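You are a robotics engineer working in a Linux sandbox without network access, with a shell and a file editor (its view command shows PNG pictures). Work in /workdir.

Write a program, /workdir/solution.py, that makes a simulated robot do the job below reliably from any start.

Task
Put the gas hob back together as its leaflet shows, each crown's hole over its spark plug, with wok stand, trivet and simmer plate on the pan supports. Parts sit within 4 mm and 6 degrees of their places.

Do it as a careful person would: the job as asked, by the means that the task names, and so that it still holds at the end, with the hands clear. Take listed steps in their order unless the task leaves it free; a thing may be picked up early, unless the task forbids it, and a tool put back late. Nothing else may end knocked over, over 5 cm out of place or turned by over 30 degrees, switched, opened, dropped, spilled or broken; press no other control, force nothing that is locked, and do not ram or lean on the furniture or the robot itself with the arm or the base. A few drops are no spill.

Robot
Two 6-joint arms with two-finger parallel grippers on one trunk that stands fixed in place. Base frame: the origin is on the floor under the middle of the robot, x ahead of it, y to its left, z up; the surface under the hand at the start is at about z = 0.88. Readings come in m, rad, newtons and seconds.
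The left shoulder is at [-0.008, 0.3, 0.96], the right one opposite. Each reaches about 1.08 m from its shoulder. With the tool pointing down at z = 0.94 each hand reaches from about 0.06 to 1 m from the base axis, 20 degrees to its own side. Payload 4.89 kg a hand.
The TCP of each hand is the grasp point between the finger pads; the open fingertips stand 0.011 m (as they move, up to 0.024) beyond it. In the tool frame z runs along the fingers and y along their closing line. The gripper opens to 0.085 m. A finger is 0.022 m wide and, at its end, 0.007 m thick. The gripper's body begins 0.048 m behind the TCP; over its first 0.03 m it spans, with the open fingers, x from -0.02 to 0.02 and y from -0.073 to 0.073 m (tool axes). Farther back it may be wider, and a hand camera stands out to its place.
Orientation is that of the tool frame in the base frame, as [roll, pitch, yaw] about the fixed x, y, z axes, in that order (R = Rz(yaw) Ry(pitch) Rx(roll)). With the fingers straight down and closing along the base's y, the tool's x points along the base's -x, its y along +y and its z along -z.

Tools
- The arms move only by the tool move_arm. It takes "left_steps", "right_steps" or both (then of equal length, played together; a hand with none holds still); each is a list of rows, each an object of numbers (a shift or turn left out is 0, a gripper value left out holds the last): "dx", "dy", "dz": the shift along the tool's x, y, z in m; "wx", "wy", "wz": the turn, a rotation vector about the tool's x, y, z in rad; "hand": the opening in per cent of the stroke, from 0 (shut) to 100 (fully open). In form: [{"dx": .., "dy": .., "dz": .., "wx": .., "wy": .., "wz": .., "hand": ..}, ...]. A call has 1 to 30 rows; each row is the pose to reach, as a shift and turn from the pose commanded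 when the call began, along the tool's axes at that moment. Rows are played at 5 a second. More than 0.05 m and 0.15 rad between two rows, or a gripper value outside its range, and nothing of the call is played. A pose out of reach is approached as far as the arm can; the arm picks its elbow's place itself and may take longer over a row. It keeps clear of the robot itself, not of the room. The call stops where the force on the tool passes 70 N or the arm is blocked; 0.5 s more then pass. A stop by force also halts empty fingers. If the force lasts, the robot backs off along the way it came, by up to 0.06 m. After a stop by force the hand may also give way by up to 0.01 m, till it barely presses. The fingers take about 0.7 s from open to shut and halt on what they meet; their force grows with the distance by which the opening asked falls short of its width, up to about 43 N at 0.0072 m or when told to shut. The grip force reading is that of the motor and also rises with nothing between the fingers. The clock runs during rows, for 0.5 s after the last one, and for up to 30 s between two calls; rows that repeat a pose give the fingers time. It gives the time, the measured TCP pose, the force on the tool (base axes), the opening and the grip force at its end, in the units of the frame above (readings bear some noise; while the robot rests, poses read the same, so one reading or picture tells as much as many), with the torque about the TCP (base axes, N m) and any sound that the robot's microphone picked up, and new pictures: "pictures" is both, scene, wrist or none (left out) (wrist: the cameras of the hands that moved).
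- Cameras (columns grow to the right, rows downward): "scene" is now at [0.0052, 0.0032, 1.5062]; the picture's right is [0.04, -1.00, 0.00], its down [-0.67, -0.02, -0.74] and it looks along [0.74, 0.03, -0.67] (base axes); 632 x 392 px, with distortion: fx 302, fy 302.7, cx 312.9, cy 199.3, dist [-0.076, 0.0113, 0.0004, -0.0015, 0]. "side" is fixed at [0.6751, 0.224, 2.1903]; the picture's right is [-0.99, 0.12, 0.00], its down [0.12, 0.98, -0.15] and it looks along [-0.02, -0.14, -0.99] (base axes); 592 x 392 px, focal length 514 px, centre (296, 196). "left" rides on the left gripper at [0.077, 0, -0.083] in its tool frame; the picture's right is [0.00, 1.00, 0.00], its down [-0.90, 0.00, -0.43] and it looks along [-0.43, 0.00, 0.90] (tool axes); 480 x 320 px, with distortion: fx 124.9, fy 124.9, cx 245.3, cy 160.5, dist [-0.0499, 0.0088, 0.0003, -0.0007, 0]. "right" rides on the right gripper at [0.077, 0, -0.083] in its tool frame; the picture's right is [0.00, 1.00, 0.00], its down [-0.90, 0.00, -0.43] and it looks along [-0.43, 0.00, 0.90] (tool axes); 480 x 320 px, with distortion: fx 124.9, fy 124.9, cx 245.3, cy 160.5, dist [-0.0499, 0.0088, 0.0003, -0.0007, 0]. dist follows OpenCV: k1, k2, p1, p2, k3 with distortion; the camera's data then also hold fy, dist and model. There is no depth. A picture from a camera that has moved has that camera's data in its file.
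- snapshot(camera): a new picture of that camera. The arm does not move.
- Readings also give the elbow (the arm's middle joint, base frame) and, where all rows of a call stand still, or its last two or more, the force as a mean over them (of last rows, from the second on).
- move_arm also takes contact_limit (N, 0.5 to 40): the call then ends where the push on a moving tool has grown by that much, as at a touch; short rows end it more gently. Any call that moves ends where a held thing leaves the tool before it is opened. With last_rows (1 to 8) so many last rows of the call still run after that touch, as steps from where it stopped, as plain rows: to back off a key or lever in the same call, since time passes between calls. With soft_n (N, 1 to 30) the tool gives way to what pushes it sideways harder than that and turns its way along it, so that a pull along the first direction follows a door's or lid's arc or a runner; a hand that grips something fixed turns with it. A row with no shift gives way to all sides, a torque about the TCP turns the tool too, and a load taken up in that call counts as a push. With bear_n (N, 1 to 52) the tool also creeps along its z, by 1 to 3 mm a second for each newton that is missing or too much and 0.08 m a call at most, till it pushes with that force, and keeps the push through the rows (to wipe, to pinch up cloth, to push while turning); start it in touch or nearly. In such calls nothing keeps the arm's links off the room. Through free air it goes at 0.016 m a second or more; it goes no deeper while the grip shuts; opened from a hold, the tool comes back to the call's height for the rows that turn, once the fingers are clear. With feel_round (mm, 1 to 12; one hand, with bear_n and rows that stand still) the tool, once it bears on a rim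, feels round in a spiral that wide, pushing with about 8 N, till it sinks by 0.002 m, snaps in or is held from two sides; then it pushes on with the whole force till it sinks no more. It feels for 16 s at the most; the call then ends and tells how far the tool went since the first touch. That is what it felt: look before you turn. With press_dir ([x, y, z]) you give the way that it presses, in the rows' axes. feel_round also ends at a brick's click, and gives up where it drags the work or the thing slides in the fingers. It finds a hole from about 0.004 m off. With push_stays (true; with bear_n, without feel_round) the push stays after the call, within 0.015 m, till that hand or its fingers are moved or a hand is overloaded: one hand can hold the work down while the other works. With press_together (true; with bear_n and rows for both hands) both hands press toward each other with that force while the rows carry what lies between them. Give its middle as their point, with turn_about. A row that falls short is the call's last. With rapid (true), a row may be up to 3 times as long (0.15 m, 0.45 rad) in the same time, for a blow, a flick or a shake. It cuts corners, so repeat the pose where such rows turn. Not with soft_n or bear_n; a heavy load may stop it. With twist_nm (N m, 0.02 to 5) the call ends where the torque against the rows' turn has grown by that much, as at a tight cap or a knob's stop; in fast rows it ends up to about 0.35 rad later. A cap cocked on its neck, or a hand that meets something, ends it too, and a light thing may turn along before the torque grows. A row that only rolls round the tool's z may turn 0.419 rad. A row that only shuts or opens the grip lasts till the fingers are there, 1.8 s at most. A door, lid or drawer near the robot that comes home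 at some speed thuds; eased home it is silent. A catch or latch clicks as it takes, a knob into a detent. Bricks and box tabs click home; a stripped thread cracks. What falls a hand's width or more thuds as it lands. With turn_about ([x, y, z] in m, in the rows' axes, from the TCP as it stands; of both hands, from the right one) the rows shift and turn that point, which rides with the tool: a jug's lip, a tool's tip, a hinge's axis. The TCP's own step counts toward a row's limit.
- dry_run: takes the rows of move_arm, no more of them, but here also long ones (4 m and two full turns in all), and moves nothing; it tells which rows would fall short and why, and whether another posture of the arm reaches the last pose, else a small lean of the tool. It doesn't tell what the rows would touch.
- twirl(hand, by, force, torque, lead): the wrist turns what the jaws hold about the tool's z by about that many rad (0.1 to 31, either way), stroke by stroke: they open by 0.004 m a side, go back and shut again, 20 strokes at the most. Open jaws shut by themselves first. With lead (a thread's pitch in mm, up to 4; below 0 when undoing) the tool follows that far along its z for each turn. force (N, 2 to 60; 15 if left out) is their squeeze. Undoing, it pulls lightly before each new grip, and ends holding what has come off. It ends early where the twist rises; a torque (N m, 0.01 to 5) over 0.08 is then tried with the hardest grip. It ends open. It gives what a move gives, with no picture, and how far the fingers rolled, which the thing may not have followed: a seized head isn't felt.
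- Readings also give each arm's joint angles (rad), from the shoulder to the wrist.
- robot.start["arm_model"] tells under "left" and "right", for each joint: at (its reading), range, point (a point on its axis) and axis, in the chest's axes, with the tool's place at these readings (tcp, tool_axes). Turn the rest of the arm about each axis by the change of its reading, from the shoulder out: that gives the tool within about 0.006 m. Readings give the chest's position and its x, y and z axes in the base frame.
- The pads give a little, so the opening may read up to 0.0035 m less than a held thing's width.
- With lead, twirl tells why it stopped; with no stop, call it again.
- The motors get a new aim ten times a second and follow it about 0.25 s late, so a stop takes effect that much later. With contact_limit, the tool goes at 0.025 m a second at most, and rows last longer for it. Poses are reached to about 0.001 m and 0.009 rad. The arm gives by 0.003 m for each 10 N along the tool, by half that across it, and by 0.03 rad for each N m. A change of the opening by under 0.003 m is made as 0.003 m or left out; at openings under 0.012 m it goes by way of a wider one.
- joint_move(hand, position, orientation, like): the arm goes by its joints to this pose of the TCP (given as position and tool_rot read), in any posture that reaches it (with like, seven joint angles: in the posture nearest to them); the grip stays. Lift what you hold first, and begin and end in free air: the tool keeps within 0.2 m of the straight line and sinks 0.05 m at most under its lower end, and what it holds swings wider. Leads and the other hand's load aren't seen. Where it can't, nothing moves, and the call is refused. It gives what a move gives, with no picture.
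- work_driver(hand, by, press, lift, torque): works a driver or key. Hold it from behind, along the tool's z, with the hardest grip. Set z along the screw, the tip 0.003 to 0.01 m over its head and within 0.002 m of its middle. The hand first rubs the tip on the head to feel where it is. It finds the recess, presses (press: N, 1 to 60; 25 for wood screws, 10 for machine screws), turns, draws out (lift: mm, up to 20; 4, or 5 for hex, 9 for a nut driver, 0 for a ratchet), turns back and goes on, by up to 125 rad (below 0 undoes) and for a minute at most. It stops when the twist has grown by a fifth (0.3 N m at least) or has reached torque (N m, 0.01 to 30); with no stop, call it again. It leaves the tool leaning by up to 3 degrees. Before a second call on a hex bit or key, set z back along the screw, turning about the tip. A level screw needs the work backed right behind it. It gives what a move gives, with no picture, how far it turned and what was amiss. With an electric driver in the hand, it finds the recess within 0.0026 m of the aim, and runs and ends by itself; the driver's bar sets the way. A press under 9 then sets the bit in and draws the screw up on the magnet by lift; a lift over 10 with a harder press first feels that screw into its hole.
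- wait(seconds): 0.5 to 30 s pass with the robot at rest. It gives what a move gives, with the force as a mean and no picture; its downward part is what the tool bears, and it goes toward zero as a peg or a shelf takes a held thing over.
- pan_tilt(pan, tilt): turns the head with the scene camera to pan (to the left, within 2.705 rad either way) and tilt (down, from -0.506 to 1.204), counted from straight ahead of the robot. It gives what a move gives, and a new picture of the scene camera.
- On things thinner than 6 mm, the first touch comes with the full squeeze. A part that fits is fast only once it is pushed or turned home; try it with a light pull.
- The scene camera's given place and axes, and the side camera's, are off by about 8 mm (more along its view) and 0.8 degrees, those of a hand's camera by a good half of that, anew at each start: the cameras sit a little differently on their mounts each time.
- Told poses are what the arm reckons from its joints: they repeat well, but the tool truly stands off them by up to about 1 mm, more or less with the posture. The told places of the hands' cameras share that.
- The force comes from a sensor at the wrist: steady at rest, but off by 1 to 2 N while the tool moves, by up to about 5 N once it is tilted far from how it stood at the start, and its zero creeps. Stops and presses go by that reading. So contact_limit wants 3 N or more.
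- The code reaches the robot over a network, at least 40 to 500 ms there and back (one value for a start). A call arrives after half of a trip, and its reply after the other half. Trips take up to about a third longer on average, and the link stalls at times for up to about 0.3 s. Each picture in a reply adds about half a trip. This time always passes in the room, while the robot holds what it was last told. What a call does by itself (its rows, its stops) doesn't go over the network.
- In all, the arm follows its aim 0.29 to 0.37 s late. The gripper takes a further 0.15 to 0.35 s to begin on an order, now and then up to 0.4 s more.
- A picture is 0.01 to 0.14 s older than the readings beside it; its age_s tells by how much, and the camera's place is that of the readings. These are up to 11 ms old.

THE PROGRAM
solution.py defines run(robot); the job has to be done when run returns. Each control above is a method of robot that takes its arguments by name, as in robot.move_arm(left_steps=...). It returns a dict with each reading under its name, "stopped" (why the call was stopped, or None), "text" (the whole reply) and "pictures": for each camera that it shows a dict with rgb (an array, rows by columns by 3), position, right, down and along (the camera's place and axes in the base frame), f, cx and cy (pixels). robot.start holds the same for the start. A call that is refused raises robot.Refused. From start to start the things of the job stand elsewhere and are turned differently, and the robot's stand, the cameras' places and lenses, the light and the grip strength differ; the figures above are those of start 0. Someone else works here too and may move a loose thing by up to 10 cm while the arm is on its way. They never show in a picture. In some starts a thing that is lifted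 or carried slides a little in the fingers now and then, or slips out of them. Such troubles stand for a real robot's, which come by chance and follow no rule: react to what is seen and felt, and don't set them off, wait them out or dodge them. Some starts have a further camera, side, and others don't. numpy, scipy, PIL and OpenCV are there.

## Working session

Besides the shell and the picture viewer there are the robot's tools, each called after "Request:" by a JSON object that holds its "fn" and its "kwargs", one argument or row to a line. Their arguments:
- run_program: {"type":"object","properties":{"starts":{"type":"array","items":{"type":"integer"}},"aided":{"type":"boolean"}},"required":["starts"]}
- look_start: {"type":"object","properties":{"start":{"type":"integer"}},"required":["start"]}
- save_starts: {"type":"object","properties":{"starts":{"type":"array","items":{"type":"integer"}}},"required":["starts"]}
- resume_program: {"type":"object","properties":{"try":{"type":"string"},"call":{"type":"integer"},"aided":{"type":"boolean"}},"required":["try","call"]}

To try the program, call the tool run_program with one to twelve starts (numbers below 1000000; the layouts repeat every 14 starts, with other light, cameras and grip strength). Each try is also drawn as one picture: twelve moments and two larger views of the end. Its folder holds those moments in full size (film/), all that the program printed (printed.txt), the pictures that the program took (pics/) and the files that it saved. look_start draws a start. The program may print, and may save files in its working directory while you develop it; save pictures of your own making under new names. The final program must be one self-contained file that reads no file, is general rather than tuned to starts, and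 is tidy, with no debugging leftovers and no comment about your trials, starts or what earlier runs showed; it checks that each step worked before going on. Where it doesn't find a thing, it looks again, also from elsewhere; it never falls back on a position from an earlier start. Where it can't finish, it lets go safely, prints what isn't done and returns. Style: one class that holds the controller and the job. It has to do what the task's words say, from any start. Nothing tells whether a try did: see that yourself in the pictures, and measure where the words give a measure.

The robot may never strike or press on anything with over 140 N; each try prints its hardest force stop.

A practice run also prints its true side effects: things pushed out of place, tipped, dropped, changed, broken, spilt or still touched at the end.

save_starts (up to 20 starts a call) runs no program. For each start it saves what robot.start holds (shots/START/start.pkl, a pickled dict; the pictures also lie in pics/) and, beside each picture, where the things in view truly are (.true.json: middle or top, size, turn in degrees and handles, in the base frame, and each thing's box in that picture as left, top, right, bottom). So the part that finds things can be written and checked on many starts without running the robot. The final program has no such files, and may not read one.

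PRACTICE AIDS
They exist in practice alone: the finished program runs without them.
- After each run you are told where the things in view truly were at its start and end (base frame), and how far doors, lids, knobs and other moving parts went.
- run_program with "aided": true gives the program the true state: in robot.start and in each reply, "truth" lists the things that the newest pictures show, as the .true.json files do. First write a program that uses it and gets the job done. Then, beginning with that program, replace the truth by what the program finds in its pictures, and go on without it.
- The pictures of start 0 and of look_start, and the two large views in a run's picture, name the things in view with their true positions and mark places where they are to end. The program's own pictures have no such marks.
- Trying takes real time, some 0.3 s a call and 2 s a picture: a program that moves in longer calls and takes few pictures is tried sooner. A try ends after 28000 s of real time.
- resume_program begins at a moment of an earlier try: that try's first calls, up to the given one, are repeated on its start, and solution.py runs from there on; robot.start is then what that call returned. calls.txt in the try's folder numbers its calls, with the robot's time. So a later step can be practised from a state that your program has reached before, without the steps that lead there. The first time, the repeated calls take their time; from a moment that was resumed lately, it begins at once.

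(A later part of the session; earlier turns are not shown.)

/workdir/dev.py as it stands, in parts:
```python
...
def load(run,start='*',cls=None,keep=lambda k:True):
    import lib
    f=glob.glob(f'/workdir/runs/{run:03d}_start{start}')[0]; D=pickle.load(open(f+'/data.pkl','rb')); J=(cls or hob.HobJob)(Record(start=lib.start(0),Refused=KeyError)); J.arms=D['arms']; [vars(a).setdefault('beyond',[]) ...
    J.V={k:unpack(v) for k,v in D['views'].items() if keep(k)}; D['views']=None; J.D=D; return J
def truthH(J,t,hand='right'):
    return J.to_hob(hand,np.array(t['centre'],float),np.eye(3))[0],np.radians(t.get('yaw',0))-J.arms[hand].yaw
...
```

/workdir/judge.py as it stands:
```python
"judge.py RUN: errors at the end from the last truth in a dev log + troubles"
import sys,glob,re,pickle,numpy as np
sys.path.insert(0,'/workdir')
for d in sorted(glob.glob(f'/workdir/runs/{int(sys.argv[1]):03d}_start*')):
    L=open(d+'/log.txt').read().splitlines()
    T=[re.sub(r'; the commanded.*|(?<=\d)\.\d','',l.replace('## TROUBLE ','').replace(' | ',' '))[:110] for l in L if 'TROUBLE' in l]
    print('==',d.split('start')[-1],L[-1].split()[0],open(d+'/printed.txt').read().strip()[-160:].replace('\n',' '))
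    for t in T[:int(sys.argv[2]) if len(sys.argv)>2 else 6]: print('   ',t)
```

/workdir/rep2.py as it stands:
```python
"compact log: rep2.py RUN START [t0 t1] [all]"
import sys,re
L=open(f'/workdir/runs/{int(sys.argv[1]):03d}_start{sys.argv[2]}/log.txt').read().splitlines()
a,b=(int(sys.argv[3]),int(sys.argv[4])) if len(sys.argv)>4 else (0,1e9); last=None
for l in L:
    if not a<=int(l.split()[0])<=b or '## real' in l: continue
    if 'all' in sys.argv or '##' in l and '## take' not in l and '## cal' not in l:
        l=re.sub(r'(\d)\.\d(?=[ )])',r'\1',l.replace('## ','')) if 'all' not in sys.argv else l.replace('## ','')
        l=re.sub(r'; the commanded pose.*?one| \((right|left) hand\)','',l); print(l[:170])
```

Request:
{"fn": "run_program", "kwargs": {
  "starts": [166,180,147,143,155,156,158,160,161,165],
  "aided": true
}}

```text
start 166: the program ran to its end; ended at 1098 s after 371 calls; force stops 0; side effects: none; picture: runs/049_start166/film.png
truly, at the start (base frame, m): medium burner crown middle [0.921, -0.469, 0.889], turned -113.0 degrees; medium burner cap middle [0.705, -0.51, 0.882], turned -135.0 degrees; wok burner crown middle [0.827, -0.195, 0.891], turned -135.0 degrees; wok centre cap middle [0.744, -0.087, 0.882], turned 145.0 degrees; wok burner ring middle [0.592, -0.348, 0.883], turned -135.0 degrees; large burner crown middle [0.805, -0.39, 0.889], turned 162.0 degrees; large burner cap middle [0.689, -0.425, 0.882], turned -135.0 degrees; small burner crown middle [0.671, -0.176, 0.89], turned -30.0 degrees; small burner cap middle [0.769, -0.488, 0.882], turned -135.0 degrees; left pan support middle [0.709, -0.821, 1.077], turned -134.0 degrees; right pan support middle [0.51, -1.019, 1.078], turned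 -135.0 degrees; wok stand middle [0.638, 0.007, 0.901], turned -132.0 degrees; brass trivet middle [0.528, -0.208, 0.888], turned -129.0 degrees; simmer plate middle [0.511, -0.095, 0.89], turned 87.0 degrees; hood fan switch middle [0.38, -0.558, 1.609], slid to 0.0 (shut 0.0, open 0.028); hood light switch middle [0.31, -0.629, 1.609], slid to 0.0 (shut 0.0, open 0.028)
truly, at the end (base frame, m): medium burner crown middle [0.614, -0.668, 0.9], turned -72.0 degrees; medium burner cap middle [0.613, -0.669, 0.91], turned -135.0 degrees; wok burner crown middle [0.482, -0.518, 0.904], turned -134.0 degrees; wok centre cap middle [0.482, -0.518, 0.915], turned 143.0 degrees; wok burner ring middle [0.482, -0.518, 0.916], turned -139.0 degrees; large burner crown middle [0.389, -0.888, 0.9], turned -65.0 degrees; large burner cap middle [0.391, -0.888, 0.91], turned -142.0 degrees; small burner crown middle [0.249, -0.746, 0.897], turned -60.0 degrees; small burner cap middle [0.249, -0.746, 0.908], turned -134.0 degrees; left pan support middle [0.521, -0.618, 0.909], turned -136.0 degrees; right pan support middle [0.321, -0.818, 0.907], turned -135.0 degrees; wok stand middle [0.486, -0.515, 0.947], turned -136.0 degrees; brass trivet middle [0.249, -0.747, 0.933], turned -135.0 degrees; simmer plate middle [0.391, -0.876, 0.934], turned -134.0 degrees; medium burner knob middle [0.278, -0.547, 0.896], turned to 0.0 degrees (shut 0.0, open 270.0); wok burner knob middle [0.236, -0.589, 0.896], turned to 0.0 degrees (shut 0.0, open 270.0)
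truly, parts that move: hood fan switch slides from 0 (shut) to 28 (open) mm: 0 at the start, 0 to 0 on the way, 0 at the end; hood light switch slides from 0 (shut) to 28 (open) mm: 0 at the start, 0 to 0 on the way, 0 at the end; medium burner knob turns from 0 (shut) to 270 (open) degrees: 0 at the start, 0 to 0 on the way, 0 at the end; wok burner knob turns from 0 (shut) to 270 (open) degrees: 0 at the start, 0 to 0 on the way, 0 at the end; small burner knob turns from 0 (shut) to 270 (open) degrees: 0 at the start, 0 to 0 on the way, 0 at the end; top pan unit pan drawer slides from 0 (shut) to 475 (open) mm: 0 at the start, 0 to 0 on the way, 0 at the end; gas cock turns from 90 (shut) to 0 (open) degrees: 90 at the start, 90 to 90 on the way, 90 at the end; kettle lid turns from 0 (shut) to 82 (open) degrees: -0 at the start, -0 to -0 on the way, -0 at the end
The hob is back together.

start 180: the program ran to its end; ended at 996 s after 356 calls; force stops 0; side effects: soap bar was pushed out of place; picture: runs/049_start180/film.png
truly, at the start (base frame, m): medium burner crown middle [0.921, -0.469, 0.889], turned -113.0 degrees; medium burner cap middle [0.705, -0.51, 0.882], turned -135.0 degrees; wok burner crown middle [0.827, -0.195, 0.891], turned -135.0 degrees; wok centre cap middle [0.744, -0.087, 0.882], turned 145.0 degrees; wok burner ring middle [0.592, -0.348, 0.883], turned -135.0 degrees; large burner crown middle [0.805, -0.39, 0.889], turned 162.0 degrees; large burner cap middle [0.689, -0.425, 0.882], turned -135.0 degrees; small burner crown middle [0.671, -0.176, 0.89], turned -30.0 degrees; small burner cap middle [0.769, -0.488, 0.882], turned -135.0 degrees; left pan support middle [0.709, -0.821, 1.077],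 turned -134.0 degrees; right pan support middle [0.51, -1.019, 1.078], turned -135.0 degrees; wok stand middle [0.638, 0.007, 0.901], turned -132.0 degrees; brass trivet middle [0.528, -0.208, 0.888], turned -129.0 degrees; simmer plate middle [0.511, -0.095, 0.89], turned 87.0 degrees; medium burner knob middle [0.278, -0.547, 0.896], turned to 0.0 degrees (shut 0.0, open 270.0); wok burner knob middle [0.236, -0.589, 0.896], turned to 0.0 degrees (shut 0.0, open 270.0)
truly, at the end (base frame, m): medium burner crown middle [0.613, -0.669, 0.9], turned -72.0 degrees; medium burner cap middle [0.613, -0.669, 0.91], turned -135.0 degrees; wok burner crown middle [0.479, -0.516, 0.904], turned -134.0 degrees; wok centre cap middle [0.479, -0.516, 0.915], turned 142.0 degrees; wok burner ring middle [0.48, -0.515, 0.917], turned -138.0 degrees; large burner crown middle [0.389, -0.888, 0.9], turned -65.0 degrees; large burner cap middle [0.391, -0.887, 0.91], turned -142.0 degrees; small burner crown middle [0.248, -0.746, 0.897], turned -61.0 degrees; small burner cap middle [0.248, -0.746, 0.908], turned -135.0 degrees; left pan support middle [0.521, -0.619, 0.909], turned -136.0 degrees; right pan support middle [0.32, -0.818, 0.907], turned -135.0 degrees; wok stand middle [0.486, -0.514, 0.947], turned -136.0 degrees; brass trivet middle [0.249, -0.747, 0.933], turned -136.0 degrees; simmer plate middle [0.39, -0.876, 0.934], turned -134.0 degrees; medium burner knob middle [0.278, -0.547, 0.896], turned to 0.0 degrees (shut 0.0, open 270.0); wok burner knob middle [0.236, -0.589, 0.896], turned to 0.0 degrees (shut 0.0, open 270.0)
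truly, parts that move: medium burner knob turns from 0 (shut) to 270 (open) degrees: 0 at the start, 0 to 0 on the way, 0 at the end; wok burner knob turns from 0 (shut) to 270 (open) degrees: 0 at the start, 0 to 0 on the way, 0 at the end; large burner knob turns from 0 (shut) to 270 (open) degrees: 0 at the start, 0 to 0 on the way, 0 at the end; small burner knob turns from 0 (shut) to 270 (open) degrees: 0 at the start, 0 to 0 on the way, 0 at the end; top pan unit pan drawer slides from 0 (shut) to 475 (open) mm: 0 at the start, 0 to 0 on the way, 0 at the end; gas cock turns from 90 (shut) to 0 (open) degrees: 90 at the start, 90 to 90 on the way, 90 at the end; kettle switch turns from 0 (shut) to 14 (open) degrees: 0 at the start, 0 to 0 on the way, 0 at the end
The hob is back together.

start 147: the program ran to its end; ended at 1789 s after 595 calls; force stops 0; side effects: none; picture: runs/049_start147/film.png
truly, at the start (base frame, m): medium burner crown middle [0.91, 0.28, 0.889], turned 3.0 degrees; medium burner cap middle [0.809, 0.088, 0.882], turned -90.0 degrees; wok burner crown middle [0.656, 0.42, 0.891], turned -95.0 degrees; wok centre cap middle [0.607, 0.211, 0.882], turned -92.0 degrees; wok burner ring middle [0.606, 0.123, 0.883], turned -92.0 degrees; large burner crown middle [0.795, 0.244, 0.889], turned -153.0 degrees; large burner cap middle [0.738, 0.137, 0.882], turned -90.0 degrees; small burner crown middle [0.552, 0.284, 0.89], turned -15.0 degrees; small burner cap middle [0.839, 0.148, 0.882], turned -90.0 degrees; left pan support middle [1.031, -0.13, 1.077], turned -89.0 degrees; right pan support middle [1.031, -0.41, 1.078], turned -90.0 degrees; wok stand middle [0.424, 0.396, 0.901], turned -91.0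 degrees; brass trivet middle [0.438, 0.148, 0.888], turned -95.0 degrees; simmer plate middle [0.393, 0.259, 0.89], turned 160.0 degrees; soap bar middle [0.659, 0.293, 0.893], turned -36.0 degrees; steel wool scourer middle [0.786, 0.332, 0.896]
truly, at the end (base frame, m): medium burner crown middle [0.856, -0.089, 0.9], turned -27.0 degrees; medium burner cap middle [0.857, -0.089, 0.91], turned -90.0 degrees; wok burner crown middle [0.655, -0.075, 0.904], turned -86.0 degrees; wok centre cap middle [0.655, -0.075, 0.915], turned -93.0 degrees; wok burner ring middle [0.655, -0.075, 0.916], turned -91.0 degrees; large burner crown middle [0.853, -0.403, 0.9], turned -20.0 degrees; large burner cap middle [0.855, -0.402, 0.91], turned -98.0 degrees; small burner crown middle [0.654, -0.403, 0.897], turned -16.0 degrees; small burner cap middle [0.654, -0.403, 0.908], turned -90.0 degrees; left pan support middle [0.735, -0.107, 0.909], turned -81.0 degrees; right pan support middle [0.762, -0.413, 0.907], turned -88.0 degrees; wok stand middle [0.63, -0.075, 0.947], turned -81.0 degrees; brass trivet middle [0.66, -0.417, 0.933], turned -88.0 degrees; simmer plate middle [0.724, -0.017, 0.944], turned 45.0 degrees; medium burner knob middle [0.533, -0.24, 0.896], turned to 0.0 degrees (shut 0.0, open 270.0); wok burner knob middle [0.533, -0.3, 0.896], turned to 0.0 degrees (shut 0.0, open 270.0)
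truly, parts that move: large burner knob turns from 0 (shut) to 270 (open) degrees: 0 at the start, 0 to 0 on the way, 0 at the end; medium burner knob turns from 0 (shut) to 270 (open) degrees: 0 at the start, 0 to 0 on the way, 0 at the end; wok burner knob turns from 0 (shut) to 270 (open) degrees: 0 at the start, 0 to 0 on the way, 0 at the end; small burner knob turns from 0 (shut) to 270 (open) degrees: 0 at the start, 0 to 0 on the way, 0 at the end; top pan unit pan drawer slides from 0 (shut) to 475 (open) mm: 0 at the start, 0 to 0 on the way, 0 at the end; gas cock turns from 90 (shut) to 0 (open) degrees: 90 at the start, 90 to 90 on the way, 90 at the end
CAP ['simmer plate']

start 143: the program ran to its end; ended at 1242 s after 396 calls; force stops 0; side effects: none; picture: runs/049_start143/film.png
truly, at the start (base frame, m): medium burner crown middle [0.918, 0.2, 0.889], turned -25.0 degrees; medium burner cap middle [0.809, 0.038, 0.882], turned -90.0 degrees; wok burner crown middle [0.577, 0.379, 0.891], turned -72.0 degrees; wok centre cap middle [0.574, 0.165, 0.882], turned -90.0 degrees; wok burner ring middle [0.577, 0.077, 0.883], turned -90.0 degrees; large burner crown middle [0.795, 0.193, 0.889], turned -153.0 degrees; large burner cap middle [0.722, 0.067, 0.882], turned -90.0 degrees; small burner crown middle [0.552, 0.238, 0.89], turned 2.0 degrees; small burner cap middle [0.839, 0.098, 0.882], turned -90.0 degrees; left pan support middle [1.031, -0.18, 1.077], turned -89.0 degrees; right pan support middle [1.031, -0.461, 1.078], turned -90.0 degrees; wok stand middle [0.361, 0.353, 0.901], turned -81.0 degrees; brass trivet middle [0.436, 0.096, 0.888], turned -91.0 degrees; simmer plate middle [0.351, 0.171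, 0.89], turned 131.0 degrees
truly, at the end (base frame, m): medium burner crown middle [0.856, -0.14, 0.9], turned -30.0 degrees; medium burner cap middle [0.856, -0.14, 0.91], turned -90.0 degrees; wok burner crown middle [0.656, -0.127, 0.904], turned -88.0 degrees; wok centre cap middle [0.656, -0.126, 0.916], turned -90.0 degrees; wok burner ring middle [0.656, -0.127, 0.916], turned -89.0 degrees; large burner crown middle [0.853, -0.453, 0.9], turned -20.0 degrees; large burner cap middle [0.853, -0.452, 0.91], turned -96.0 degrees; small burner crown middle [0.653, -0.452, 0.897], turned -16.0 degrees; small burner cap middle [0.653, -0.453, 0.908], turned -89.0 degrees; left pan support middle [0.756, -0.17, 0.909], turned -91.0 degrees; right pan support middle [0.755, -0.452, 0.907], turned -90.0 degrees; wok stand middle [0.657, -0.121, 0.947], turned -91.0 degrees; brass trivet middle [0.653, -0.452, 0.933], turned -90.0 degrees; simmer plate middle [0.846, -0.444, 0.934], turned -89.0 degrees; large burner knob middle [0.533, -0.47, 0.896], turned to 0.0 degrees (shut 0.0, open 270.0); small burner knob middle [0.533, -0.41, 0.896], turned to 0.0 degrees (shut 0.0, open 270.0)
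truly, parts that move: large burner knob turns from 0 (shut) to 270 (open) degrees: 0 at the start, 0 to 0 on the way, 0 at the end; small burner knob turns from 0 (shut) to 270 (open) degrees: 0 at the start, 0 to 0 on the way, 0 at the end; medium burner knob turns from 0 (shut) to 270 (open) degrees: 0 at the start, 0 to 0 on the way, 0 at the end; wok burner knob turns from 0 (shut) to 270 (open) degrees: 0 at the start, 0 to 0 on the way, 0 at the end; top pan unit pan drawer slides from 0 (shut) to 475 (open) mm: 0 at the start, 0 to 0 on the way, 0 at the end; gas cock turns from 90 (shut) to 0 (open) degrees: 90 at the start, 90 to 90 on the way, 90 at the end; kettle lid turns from 0 (shut) to 82 (open) degrees: -0 at the start, -0 to -0 on the way, -0 at the end; kettle switch turns from 0 (shut) to 14 (open) degrees: 0 at the start, 0 to 0 on the way, 0 at the end
The hob is back together.

start 155: the program ran to its end; ended at 1455 s after 516 calls; force stops 0; side effects: none; picture: runs/049_start155/film.png
truly, at the start (base frame, m): medium burner crown middle [0.914, 0.178, 0.889], turned 154.0 degrees; medium burner cap middle [0.809, -0.012, 0.882], turned -90.0 degrees; wok burner crown middle [0.673, 0.297, 0.891], turned -90.0 degrees; wok centre cap middle [0.518, 0.272, 0.882], turned 19.0 degrees; wok burner ring middle [0.589, 0.048, 0.883], turned 83.0 degrees; large burner crown middle [0.795, 0.143, 0.889], turned -153.0 degrees; large burner cap middle [0.738, 0.037, 0.882], turned -90.0 degrees; small burner crown middle [0.559, 0.171, 0.89], turned -27.0 degrees; small burner cap middle [0.839, 0.048, 0.882], turned -90.0 degrees; left pan support middle [1.031, -0.23, 1.077], turned -89.0 degrees; right pan support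 middle [1.031, -0.511, 1.078], turned -90.0 degrees; wok stand middle [0.352, 0.308, 0.901], turned -84.0 degrees; brass trivet middle [0.44, 0.048, 0.888], turned -90.0 degrees; simmer plate middle [0.359, 0.129, 0.89], turned 142.0 degrees; hood fan switch middle [0.614, -0.276, 1.609], slid to 0.0 (shut 0.0, open 0.028)
truly, at the end (base frame, m): medium burner crown middle [0.857, -0.191, 0.9], turned -28.0 degrees; medium burner cap middle [0.856, -0.189, 0.91], turned -90.0 degrees; wok burner crown middle [0.654, -0.176, 0.904], turned -89.0 degrees; wok centre cap middle [0.654, -0.176, 0.915], turned 18.0 degrees; wok burner ring middle [0.654, -0.176, 0.916], turned 80.0 degrees; large burner crown middle [0.853, -0.503, 0.9], turned -20.0 degrees; large burner cap middle [0.854, -0.502, 0.91], turned -97.0 degrees; small burner crown middle [0.653, -0.503, 0.897], turned -15.0 degrees; small burner cap middle [0.654, -0.503, 0.908], turned -90.0 degrees; left pan support middle [0.756, -0.22, 0.914], turned -91.0 degrees; right pan support middle [0.755, -0.502, 0.907], turned -90.0 degrees; wok stand middle [0.658, -0.169, 0.95], turned -91.0 degrees; brass trivet middle [0.655, -0.503, 0.933], turned -90.0 degrees; simmer plate middle [0.846, -0.494, 0.934], turned -89.0 degrees; large burner knob middle [0.533, -0.52, 0.896], turned to 0.0 degrees (shut 0.0, open 270.0); small burner knob middle [0.533, -0.46, 0.896], turned to 0.0 degrees (shut 0.0, open 270.0)
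truly, parts that move: hood fan switch slides from 0 (shut) to 28 (open) mm: 0 at the start, 0 to 0 on the way, 0 at the end; large burner knob turns from 0 (shut) to 270 (open) degrees: 0 at the start, 0 to 0 on the way, 0 at the end; small burner knob turns from 0 (shut) to 270 (open) degrees: 0 at the start, 0 to 0 on the way, 0 at the end; medium burner knob turns from 0 (shut) to 270 (open) degrees: 0 at the start, 0 to 0 on the way, 0 at the end; wok burner knob turns from 0 (shut) to 270 (open) degrees: 0 at the start, 0 to 0 on the way, 0 at the end; top pan unit pan drawer slides from 0 (shut) to 475 (open) mm: 0 at the start, 0 to 0 on the way, 0 at the end; gas cock turns from 90 (shut) to 0 (open) degrees: 90 at the start, 90 to 90 on the way, 90 at the end; kettle lid turns from 0 (shut) to 82 (open) degrees: -0 at the start, -0 to -0 on the way, -0 at the end
The hob is back together.

start 156: the program ran to its end; ended at 1336 s after 429 calls; force stops 0; side effects: none; picture: runs/049_start156/film.png
truly, at the start (base frame, m): medium burner crown middle [0.91, 0.338, 0.889], turned -175.0 degrees; medium burner cap middle [0.827, 0.098, 0.882], turned -94.0 degrees; wok burner crown middle [0.65, 0.443, 0.891], turned -89.0 degrees; wok centre cap middle [0.54, 0.42, 0.882], turned 8.0 degrees; wok burner ring middle [0.615, 0.122, 0.883], turned -90.0 degrees; large burner crown middle [0.795, 0.243, 0.889], turned -153.0 degrees; large burner cap middle [0.738, 0.137, 0.882], turned -90.0 degrees; small burner crown middle [0.546, 0.322, 0.89], turned -12.0 degrees; small burner cap middle [0.938, 0.244, 0.882], turned -148.0 degrees; left pan support middle [1.031, -0.13, 1.077], turned -89.0 degrees; right pan support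 middle [1.031, -0.411, 1.078], turned -90.0 degrees; wok stand middle [0.346, 0.406, 0.901], turned -80.0 degrees; brass trivet middle [0.47, 0.172, 0.888], turned -106.0 degrees; simmer plate middle [0.347, 0.233, 0.89], turned 135.0 degrees; medium burner knob middle [0.533, -0.24, 0.896], turned to 0.0 degrees (shut 0.0, open 270.0); wok burner knob middle [0.533, -0.3, 0.896], turned to 0.0 degrees (shut 0.0, open 270.0)
truly, at the end (base frame, m): medium burner crown middle [0.857, -0.09, 0.9], turned -28.0 degrees; medium burner cap middle [0.857, -0.09, 0.91], turned -94.0 degrees; wok burner crown middle [0.656, -0.078, 0.904], turned -90.0 degrees; wok centre cap middle [0.657, -0.077, 0.915], turned 7.0 degrees; wok burner ring middle [0.656, -0.078, 0.916], turned -90.0 degrees; large burner crown middle [0.853, -0.403, 0.9], turned -20.0 degrees; large burner cap middle [0.855, -0.402, 0.91], turned -97.0 degrees; small burner crown middle [0.654, -0.402, 0.897], turned -15.0 degrees; small burner cap middle [0.655, -0.402, 0.908], turned -147.0 degrees; left pan support middle [0.756, -0.12, 0.909], turned -91.0 degrees; right pan support middle [0.755, -0.402, 0.907], turned -90.0 degrees; wok stand middle [0.657, -0.071, 0.947], turned -90.0 degrees; brass trivet middle [0.655, -0.402, 0.933], turned -89.0 degrees; simmer plate middle [0.845, -0.394, 0.934], turned -90.0 degrees; large burner knob middle [0.533, -0.42, 0.896], turned to 0.0 degrees (shut 0.0, open 270.0); hob leaflet middle [0.498, 0.667, 1.014], turned -14.0 degrees
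truly, parts that move: medium burner knob turns from 0 (shut) to 270 (open) degrees: 0 at the start, 0 to 0 on the way, 0 at the end; wok burner knob turns from 0 (shut) to 270 (open) degrees: 0 at the start, 0 to 0 on the way, 0 at the end; large burner knob turns from 0 (shut) to 270 (open) degrees: 0 at the start, 0 to 0 on the way, 0 at the end; small burner knob turns from 0 (shut) to 270 (open) degrees: 0 at the start, 0 to 0 on the way, 0 at the end; top pan unit pan drawer slides from 0 (shut) to 475 (open) mm: 0 at the start, 0 to 0 on the way, 0 at the end; kettle lid turns from 0 (shut) to 82 (open) degrees: -0 at the start, -0 to -0 on the way, -0 at the end
The hob is back together.

start 158: the program ran to its end; ended at 1234 s after 397 calls; force stops 0; side effects: none; picture: runs/049_start158/film.png
truly, at the start (base frame, m): medium burner crown middle [0.887, 0.215, 0.889], turned 175.0 degrees; medium burner cap middle [0.809, 0.038, 0.882], turned -90.0 degrees; wok burner crown middle [0.673, 0.347, 0.891], turned -90.0 degrees; wok centre cap middle [0.557, 0.308, 0.882], turned 149.0 degrees; wok burner ring middle [0.605, 0.082, 0.883], turned -93.0 degrees; large burner crown middle [0.795, 0.193, 0.889], turned -153.0 degrees; large burner cap middle [0.738, 0.087, 0.882], turned -90.0 degrees; small burner crown middle [0.544, 0.223, 0.89], turned 8.0 degrees; small burner cap middle [0.839, 0.098, 0.882], turned -90.0 degrees; left pan support middle [1.031, -0.18, 1.077], turned -89.0 degrees; right pan support middle [1.031, -0.461, 1.078], turned -90.0 degrees; wok stand middle [0.407, 0.341, 0.901], turned -84.0 degrees; brass trivet middle [0.453, 0.117, 0.888], turned -77.0 degrees; simmer plate middle [0.359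, 0.192, 0.89], turned 132.0 degrees; soap bar middle [0.66, 0.243, 0.893], turned -36.0 degrees; hood fan switch middle [0.614, -0.226, 1.609], slid to 0.0 (shut 0.0, open 0.028)
truly, at the end (base frame, m): medium burner crown middle [0.857, -0.14, 0.9], turned -28.0 degrees; medium burner cap middle [0.856, -0.139, 0.91], turned -90.0 degrees; wok burner crown middle [0.655, -0.127, 0.904], turned -87.0 degrees; wok centre cap middle [0.656, -0.127, 0.916], turned 149.0 degrees; wok burner ring middle [0.655, -0.127, 0.916], turned -93.0 degrees; large burner crown middle [0.854, -0.453, 0.9], turned -18.0 degrees; large burner cap middle [0.853, -0.451, 0.91], turned -83.0 degrees; small burner crown middle [0.654, -0.453, 0.897], turned -16.0 degrees; small burner cap middle [0.654, -0.452, 0.908], turned -90.0 degrees; left pan support middle [0.755, -0.169, 0.909], turned -91.0 degrees; right pan support middle [0.755, -0.452, 0.907], turned -90.0 degrees; wok stand middle [0.657, -0.121, 0.947], turned -90.0 degrees; brass trivet middle [0.655, -0.452, 0.933], turned -90.0 degrees; simmer plate middle [0.846, -0.443, 0.934], turned -89.0 degrees; large burner knob middle [0.533, -0.47, 0.896], turned to 0.0 degrees (shut 0.0, open 270.0); small burner knob middle [0.533, -0.41, 0.896], turned to 0.0 degrees (shut 0.0, open 270.0)
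truly, parts that move: hood fan switch slides from 0 (shut) to 28 (open) mm: 0 at the start, 0 to 0 on the way, 0 at the end; large burner knob turns from 0 (shut) to 270 (open) degrees: 0 at the start, 0 to 0 on the way, 0 at the end; small burner knob turns from 0 (shut) to 270 (open) degrees: 0 at the start, 0 to 0 on the way, 0 at the end; medium burner knob turns from 0 (shut) to 270 (open) degrees: 0 at the start, 0 to 0 on the way, 0 at the end; wok burner knob turns from 0 (shut) to 270 (open) degrees: 0 at the start, 0 to 0 on the way, 0 at the end; top pan unit pan drawer slides from 0 (shut) to 475 (open) mm: 0 at the start, 0 to 0 on the way, 0 at the end; gas cock turns from 90 (shut) to 0 (open) degrees: 90 at the start, 90 to 90 on the way, 90 at the end
The hob is back together.

start 160: the program ran to its end; ended at 1194 s after 395 calls; force stops 0; side effects: none; picture: runs/049_start160/film.png
truly, at the start (base frame, m): medium burner crown middle [0.918, 0.237, 0.889], turned -117.0 degrees; medium burner cap middle [0.809, 0.038, 0.882], turned -90.0 degrees; wok burner crown middle [0.673, 0.347, 0.891], turned -90.0 degrees; wok centre cap middle [0.613, 0.16, 0.882], turned -90.0 degrees; wok burner ring middle [0.615, 0.072, 0.883], turned -90.0 degrees; large burner crown middle [0.795, 0.193, 0.889], turned -153.0 degrees; large burner cap middle [0.738, 0.087, 0.882], turned -90.0 degrees; small burner crown middle [0.544, 0.208, 0.89], turned 4.0 degrees; small burner cap middle [0.839, 0.098, 0.882], turned -90.0 degrees; left pan support middle [1.031, -0.18, 1.077], turned -89.0 degrees; right pan support middle [1.031, -0.461, 1.078], turned -90.0 degrees; wok stand middle [0.377, 0.352, 0.901], turned -83.0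 degrees; brass trivet middle [0.451, 0.118, 0.888], turned -91.0 degrees; simmer plate middle [0.376, 0.21, 0.89], turned 150.0 degrees; medium burner knob middle [0.533, -0.29, 0.896], turned to 0.0 degrees (shut 0.0, open 270.0)
truly, at the end (base frame, m): medium burner crown middle [0.856, -0.14, 0.9], turned -28.0 degrees; medium burner cap middle [0.856, -0.139, 0.91], turned -90.0 degrees; wok burner crown middle [0.656, -0.127, 0.904], turned -87.0 degrees; wok centre cap middle [0.656, -0.127, 0.916], turned -90.0 degrees; wok burner ring middle [0.655, -0.126, 0.916], turned -90.0 degrees; large burner crown middle [0.854, -0.453, 0.9], turned -17.0 degrees; large burner cap middle [0.853, -0.452, 0.91], turned -82.0 degrees; small burner crown middle [0.653, -0.452, 0.897], turned -16.0 degrees; small burner cap middle [0.653, -0.452, 0.908], turned -90.0 degrees; left pan support middle [0.755, -0.169, 0.909], turned -91.0 degrees; right pan support middle [0.754, -0.452, 0.907], turned -90.0 degrees; wok stand middle [0.657, -0.121, 0.947], turned -91.0 degrees; brass trivet middle [0.654, -0.452, 0.933], turned -90.0 degrees; simmer plate middle [0.845, -0.444, 0.934], turned -89.0 degrees; large burner knob middle [0.533, -0.47, 0.896], turned to 0.0 degrees (shut 0.0, open 270.0); small burner knob middle [0.533, -0.41, 0.896], turned to 0.0 degrees (shut 0.0, open 270.0)
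truly, parts that move: medium burner knob turns from 0 (shut) to 270 (open) degrees: 0 at the start, 0 to 0 on the way, 0 at the end; large burner knob turns from 0 (shut) to 270 (open) degrees: 0 at the start, 0 to 0 on the way, 0 at the end; small burner knob turns from 0 (shut) to 270 (open) degrees: 0 at the start, 0 to 0 on the way, 0 at the end; wok burner knob turns from 0 (shut) to 270 (open) degrees: 0 at the start, 0 to 0 on the way, 0 at the end; top pan unit pan drawer slides from 0 (shut) to 475 (open) mm: 0 at the start, 0 to 0 on the way, 0 at the end; gas cock turns from 90 (shut) to 0 (open) degrees: 90 at the start, 90 to 90 on the way, 90 at the end; kettle lid turns from 0 (shut) to 82 (open) degrees: -0 at the start, -0 to -0 on the way, -0 at the end
The hob is back together.

start 161: the program ran to its end; ended at 1233 s after 432 calls; force stops 0; side effects: none; picture: runs/049_start161/film.png
truly, at the start (base frame, m): medium burner crown middle [0.91, 0.28, 0.889], turned 3.0 degrees; medium burner cap middle [0.809, 0.088, 0.882], turned -90.0 degrees; wok burner crown middle [0.656, 0.42, 0.891], turned -95.0 degrees; wok centre cap middle [0.607, 0.211, 0.882], turned -92.0 degrees; wok burner ring middle [0.606, 0.123, 0.883], turned -92.0 degrees; large burner crown middle [0.795, 0.244, 0.889], turned -153.0 degrees; large burner cap middle [0.738, 0.137, 0.882], turned -90.0 degrees; small burner crown middle [0.552, 0.284, 0.89], turned -15.0 degrees; small burner cap middle [0.839, 0.148, 0.882], turned -90.0 degrees; left pan support middle [1.031, -0.13, 1.077], turned -89.0 degrees; right pan support middle [1.031, -0.41, 1.078], turned -90.0 degrees; wok stand middle [0.424, 0.396, 0.901], turned -91.0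 degrees; brass trivet middle [0.438, 0.148, 0.888], turned -95.0 degrees; simmer plate middle [0.393, 0.259, 0.89], turned 160.0 degrees; hood fan switch middle [0.614, -0.176, 1.609], slid to 0.0 (shut 0.0, open 0.028); hood light switch middle [0.614, -0.276, 1.609], slid to 0.0 (shut 0.0, open 0.028)
truly, at the end (base frame, m): medium burner crown middle [0.856, -0.09, 0.9], turned -28.0 degrees; medium burner cap middle [0.856, -0.089, 0.91], turned -90.0 degrees; wok burner crown middle [0.656, -0.076, 0.904], turned -91.0 degrees; wok centre cap middle [0.656, -0.075, 0.915], turned -92.0 degrees; wok burner ring middle [0.656, -0.076, 0.916], turned -96.0 degrees; large burner crown middle [0.854, -0.403, 0.9], turned -20.0 degrees; large burner cap middle [0.854, -0.402, 0.91], turned -97.0 degrees; small burner crown middle [0.654, -0.403, 0.897], turned -15.0 degrees; small burner cap middle [0.654, -0.403, 0.908], turned -91.0 degrees; left pan support middle [0.755, -0.12, 0.909], turned -91.0 degrees; right pan support middle [0.755, -0.403, 0.907], turned -90.0 degrees; wok stand middle [0.657, -0.071, 0.947], turned -91.0 degrees; brass trivet middle [0.654, -0.403, 0.933], turned -91.0 degrees; simmer plate middle [0.846, -0.394, 0.934], turned -89.0 degrees; large burner knob middle [0.533, -0.42, 0.896], turned to 0.0 degrees (shut 0.0, open 270.0); small burner knob middle [0.533, -0.36, 0.896], turned to 0.0 degrees (shut 0.0, open 270.0)
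truly, parts that move: hood fan switch slides from 0 (shut) to 28 (open) mm: 0 at the start, 0 to 0 on the way, 0 at the end; hood light switch slides from 0 (shut) to 28 (open) mm: 0 at the start, 0 to 0 on the way, 0 at the end; large burner knob turns from 0 (shut) to 270 (open) degrees: 0 at the start, 0 to 0 on the way, 0 at the end; small burner knob turns from 0 (shut) to 270 (open) degrees: 0 at the start, 0 to 0 on the way, 0 at the end; medium burner knob turns from 0 (shut) to 270 (open) degrees: 0 at the start, 0 to 0 on the way, 0 at the end; wok burner knob turns from 0 (shut) to 270 (open) degrees: 0 at the start, 0 to 0 on the way, 0 at the end; top pan unit pan drawer slides from 0 (shut) to 475 (open) mm: 0 at the start, 0 to 0 on the way, 0 at the end; gas cock turns from 90 (shut) to 0 (open) degrees: 90 at the start, 90 to 90 on the way, 90 at the end
The hob is back together.

start 165: the program ran to its end; ended at 1162 s after 399 calls; force stops 0; side effects: none; picture: runs/049_start165/film.png
truly, at the start (base frame, m): medium burner crown middle [0.911, 0.251, 0.889], turned -14.0 degrees; medium burner cap middle [0.809, 0.088, 0.882], turned -90.0 degrees; wok burner crown middle [0.664, 0.414, 0.891], turned -92.0 degrees; wok centre cap middle [0.541, 0.36, 0.882], turned -41.0 degrees; wok burner ring middle [0.587, 0.13, 0.883], turned -100.0 degrees; large burner crown middle [0.795, 0.243, 0.889], turned -153.0 degrees; large burner cap middle [0.738, 0.137, 0.882], turned -90.0 degrees; small burner crown middle [0.531, 0.285, 0.89], turned -3.0 degrees; small burner cap middle [0.839, 0.148, 0.882], turned -90.0 degrees; left pan support middle [1.031, -0.13, 1.077], turned -89.0 degrees; right pan support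 middle [1.031, -0.411, 1.078], turned -90.0 degrees; wok stand middle [0.41, 0.42, 0.901], turned -90.0 degrees; brass trivet middle [0.422, 0.19, 0.888], turned -55.0 degrees; simmer plate middle [0.358, 0.292, 0.89], turned 142.0 degrees; medium burner knob middle [0.533, -0.24, 0.896], turned to 0.0 degrees (shut 0.0, open 270.0); wok burner knob middle [0.533, -0.3, 0.896], turned to 0.0 degrees (shut 0.0, open 270.0)
truly, at the end (base frame, m): medium burner crown middle [0.857, -0.089, 0.9], turned -28.0 degrees; medium burner cap middle [0.857, -0.09, 0.91], turned -90.0 degrees; wok burner crown middle [0.656, -0.078, 0.904], turned -84.0 degrees; wok centre cap middle [0.656, -0.079, 0.915], turned -40.0 degrees; wok burner ring middle [0.656, -0.079, 0.916], turned -99.0 degrees; large burner crown middle [0.853, -0.403, 0.9], turned -20.0 degrees; large burner cap middle [0.855, -0.401, 0.91], turned -98.0 degrees; small burner crown middle [0.655, -0.402, 0.897], turned -16.0 degrees; small burner cap middle [0.655, -0.402, 0.908], turned -90.0 degrees; left pan support middle [0.756, -0.119, 0.909], turned -91.0 degrees; right pan support middle [0.756, -0.401, 0.907], turned -90.0 degrees; wok stand middle [0.658, -0.07, 0.947], turned -91.0 degrees; brass trivet middle [0.655, -0.402, 0.933], turned -91.0 degrees; simmer plate middle [0.846, -0.393, 0.934], turned -89.0 degrees; large burner knob middle [0.533, -0.42, 0.896], turned to 0.0 degrees (shut 0.0, open 270.0); hob leaflet middle [0.511, 0.643, 1.014], turned -7.0 degrees
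truly, parts that move: medium burner knob turns from 0 (shut) to 270 (open) degrees: 0 at the start, 0 to 0 on the way, 0 at the end; wok burner knob turns from 0 (shut) to 270 (open) degrees: 0 at the start, 0 to 0 on the way, 0 at the end; large burner knob turns from 0 (shut) to 270 (open) degrees: 0 at the start, 0 to 0 on the way, 0 at the end; small burner knob turns from 0 (shut) to 270 (open) degrees: 0 at the start, 0 to 0 on the way, 0 at the end; top pan unit pan drawer slides from 0 (shut) to 475 (open) mm: 0 at the start, 0 to 0 on the way, 0 at the end; gas cock turns from 90 (shut) to 0 (open) degrees: 90 at the start, 90 to 90 on the way, 90 at the end; kettle lid turns from 0 (shut) to 82 (open) degrees: -0 at the start, -0 to -0 on the way, -0 at the end
The hob is back together.
```

```bash
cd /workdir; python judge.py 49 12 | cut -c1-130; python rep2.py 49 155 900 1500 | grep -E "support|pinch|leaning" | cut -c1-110
```

```text
== 143 1242 The hob is back together.
== 147 1789 CAP ['simmer plate']
    492 the wok cap is not in the fingers (-140 406 2) y-93 t0
    1176 the wok stand is not to be found (-306 636 21) y-91 t0
    1219 the simmer plate is not in the fingers (-327 486 10) y176 t0
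    1253 the simmer plate is not in the fingers (-325 471 10) y175 t0
    1290 the simmer plate is not in the fingers (-326 471 20) y175 t1
    1478 the simmer plate is not in the fingers (13 188 79) y4 t15
    1509 the simmer plate is not in the fingers (14 192 78) y6 t14
    1545 the simmer plate is not in the fingers (-1 196 78) y10 t15
    1670 the simmer plate is not in the fingers (-12 197 79) y15 t14
    1786 the simmer plate is not in the fingers (-10 218 66) y46 t34
== 155 1455 The hob is back together.
    99 the wok crown is not in the fingers (-63 318 17) y-94 t0
    503 the wok ring is not in the fingers (-139 388 3) y82 t0
    589 the wok ring has been moved (-159 442 3) y82 t0
    620 the wok ring is not in the fingers (-138 400 3) y81 t0
    795 the large cap is not in the fingers (8 338 2) y-91 t0
== 156 1336 The hob is back together.
== 158 1234 The hob is back together.
== 160 1194 The hob is back together.
== 161 1233 The hob is back together.
    254 the medium crown is not in the fingers (14 286 19) y-2 t18
    475 the large crown does not sit right (123 -161 22) y-12 t6
    503 the large crown is not in the fingers (123 -162 20) y-19 t0
== 165 1162 The hob is back together.
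    618 the large cap is not at the edge of the glass (-33 350 2) y-91 t0
== 166 1097 The hob is back together.
== 180 996 The hob is back together.
    880 no arm can get at the simmer plate (-351 484 10) y132 t0
930 CARRY left pan support  | (300 110 197) y-89 t104
940 leaning 0.61 (338 111 389) 14.85 | (300 110 197) y-89 t104
972 pinch (35 115 0) (-0 0 -0) | (35 115 32) y-91 t1
987 pinch (35 115 0) (0 0 -0) | (36 116 32) y-91 t1
998 CARRY right pan support  | (300 -172 198) y-89 t104
1008 leaning 0.74 (332 -171 392) 13.52 | (300 -172 198) y-89 t104
1041 pinch (38 -166 0) (0 0 0) | (38 -168 29) y-90 t1
1055 pinch (38 -167 0) (-0 -0 0) | (38 -167 29) y-90 t1
1078 pinch (24 -162 0) (-0 -0 -0) | (24 -162 27) y-90 t1
1092 pinch (24 -162 0) (-0 0 -0) | (24 -162 27) y-90 t1
1095 CARRY left pan support (24 126 0) | (25 127 29) y-91 t0
1104 pinch (24 127 0) (0 0 -0) | (25 127 29) y-91 t0
1119 pinch (24 127 0) (-0 0 -0) | (25 127 29) y-91 t0
1139 pinch (24 120 0) (0 -0 0) | (25 120 34) y-91 t2
1154 pinch (24 120 0) (-0 0 0) | (25 121 34) y-91 t2
1350 CARRY left pan support (24 120 0) | (25 121 34) y-91 t2
1362 pinch (24 120 0) (0 -0 0) | (25 120 34) y-91 t2
1377 pinch (25 120 0) (-0 -0 0) | (25 121 34) y-91 t2
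```

```bash
cd /workdir && python - <<'E'
from dev import *
J=load(49,180,keep=lambda k:False); D=pickle.load(open('runs/049_start180/data.pkl','rb')); last=None
for k,v in D['views'].items():
    t=v['truth'].get('soap bar')
    if t:
        c=(truthH(J,t)[0]*1e3).round()
        if last is None or abs(c-last).max()>2: print(k[:50],round(v['time']),c,t.get('yaw'),t['size'])
        last=c; lk=k
E
python rep2.py 49 180 60 700 | grep -E "CARRY|TROUBLE" | cut -c1-110
```

```text
007 None use/calibrate/look 30 [-71. 533.  12.] -81.0 [0.079, 0.05, 0.026]
026 large crown approach 235 [-78. 512.  12.] -42.0 [0.079, 0.05, 0.026]
040 wok cap inspect/look_at 464 [-73. 510.  12.] -38.0 [0.079, 0.05, 0.026]
054 wok stand inspect/look_at 932 [-70. 510.  12.] -36.0 [0.079, 0.05, 0.026]
74 CARRY small crown (-181 539 0) | (-181 540 10) y15 t0
127 CARRY wok crown (-58 637 0) | (-57 637 11) y-90 t0
171 CARRY medium crown (203 509 0) | (202 509 9) y-68 t0
218 CARRY large crown (63 483 0) | (64 483 9) y207 t0
279 CARRY medium cap (78 328 0) | (79 328 2) y-90 t0
320 CARRY small cap (107 388 0) | (108 389 2) y-90 t0
369 CARRY wok ring (-115 362 0) | (-115 362 3) y-90 t0
405 CARRY wok cap (-192 654 0) | (-192 654 2) y190 t0
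464 CARRY large cap (6 377 0) | (6 377 2) y-90 t0
585 CARRY left pan support  | (301 111 197) y-89 t104
653 CARRY right pan support  | (300 -171 198) y-85 t104
```

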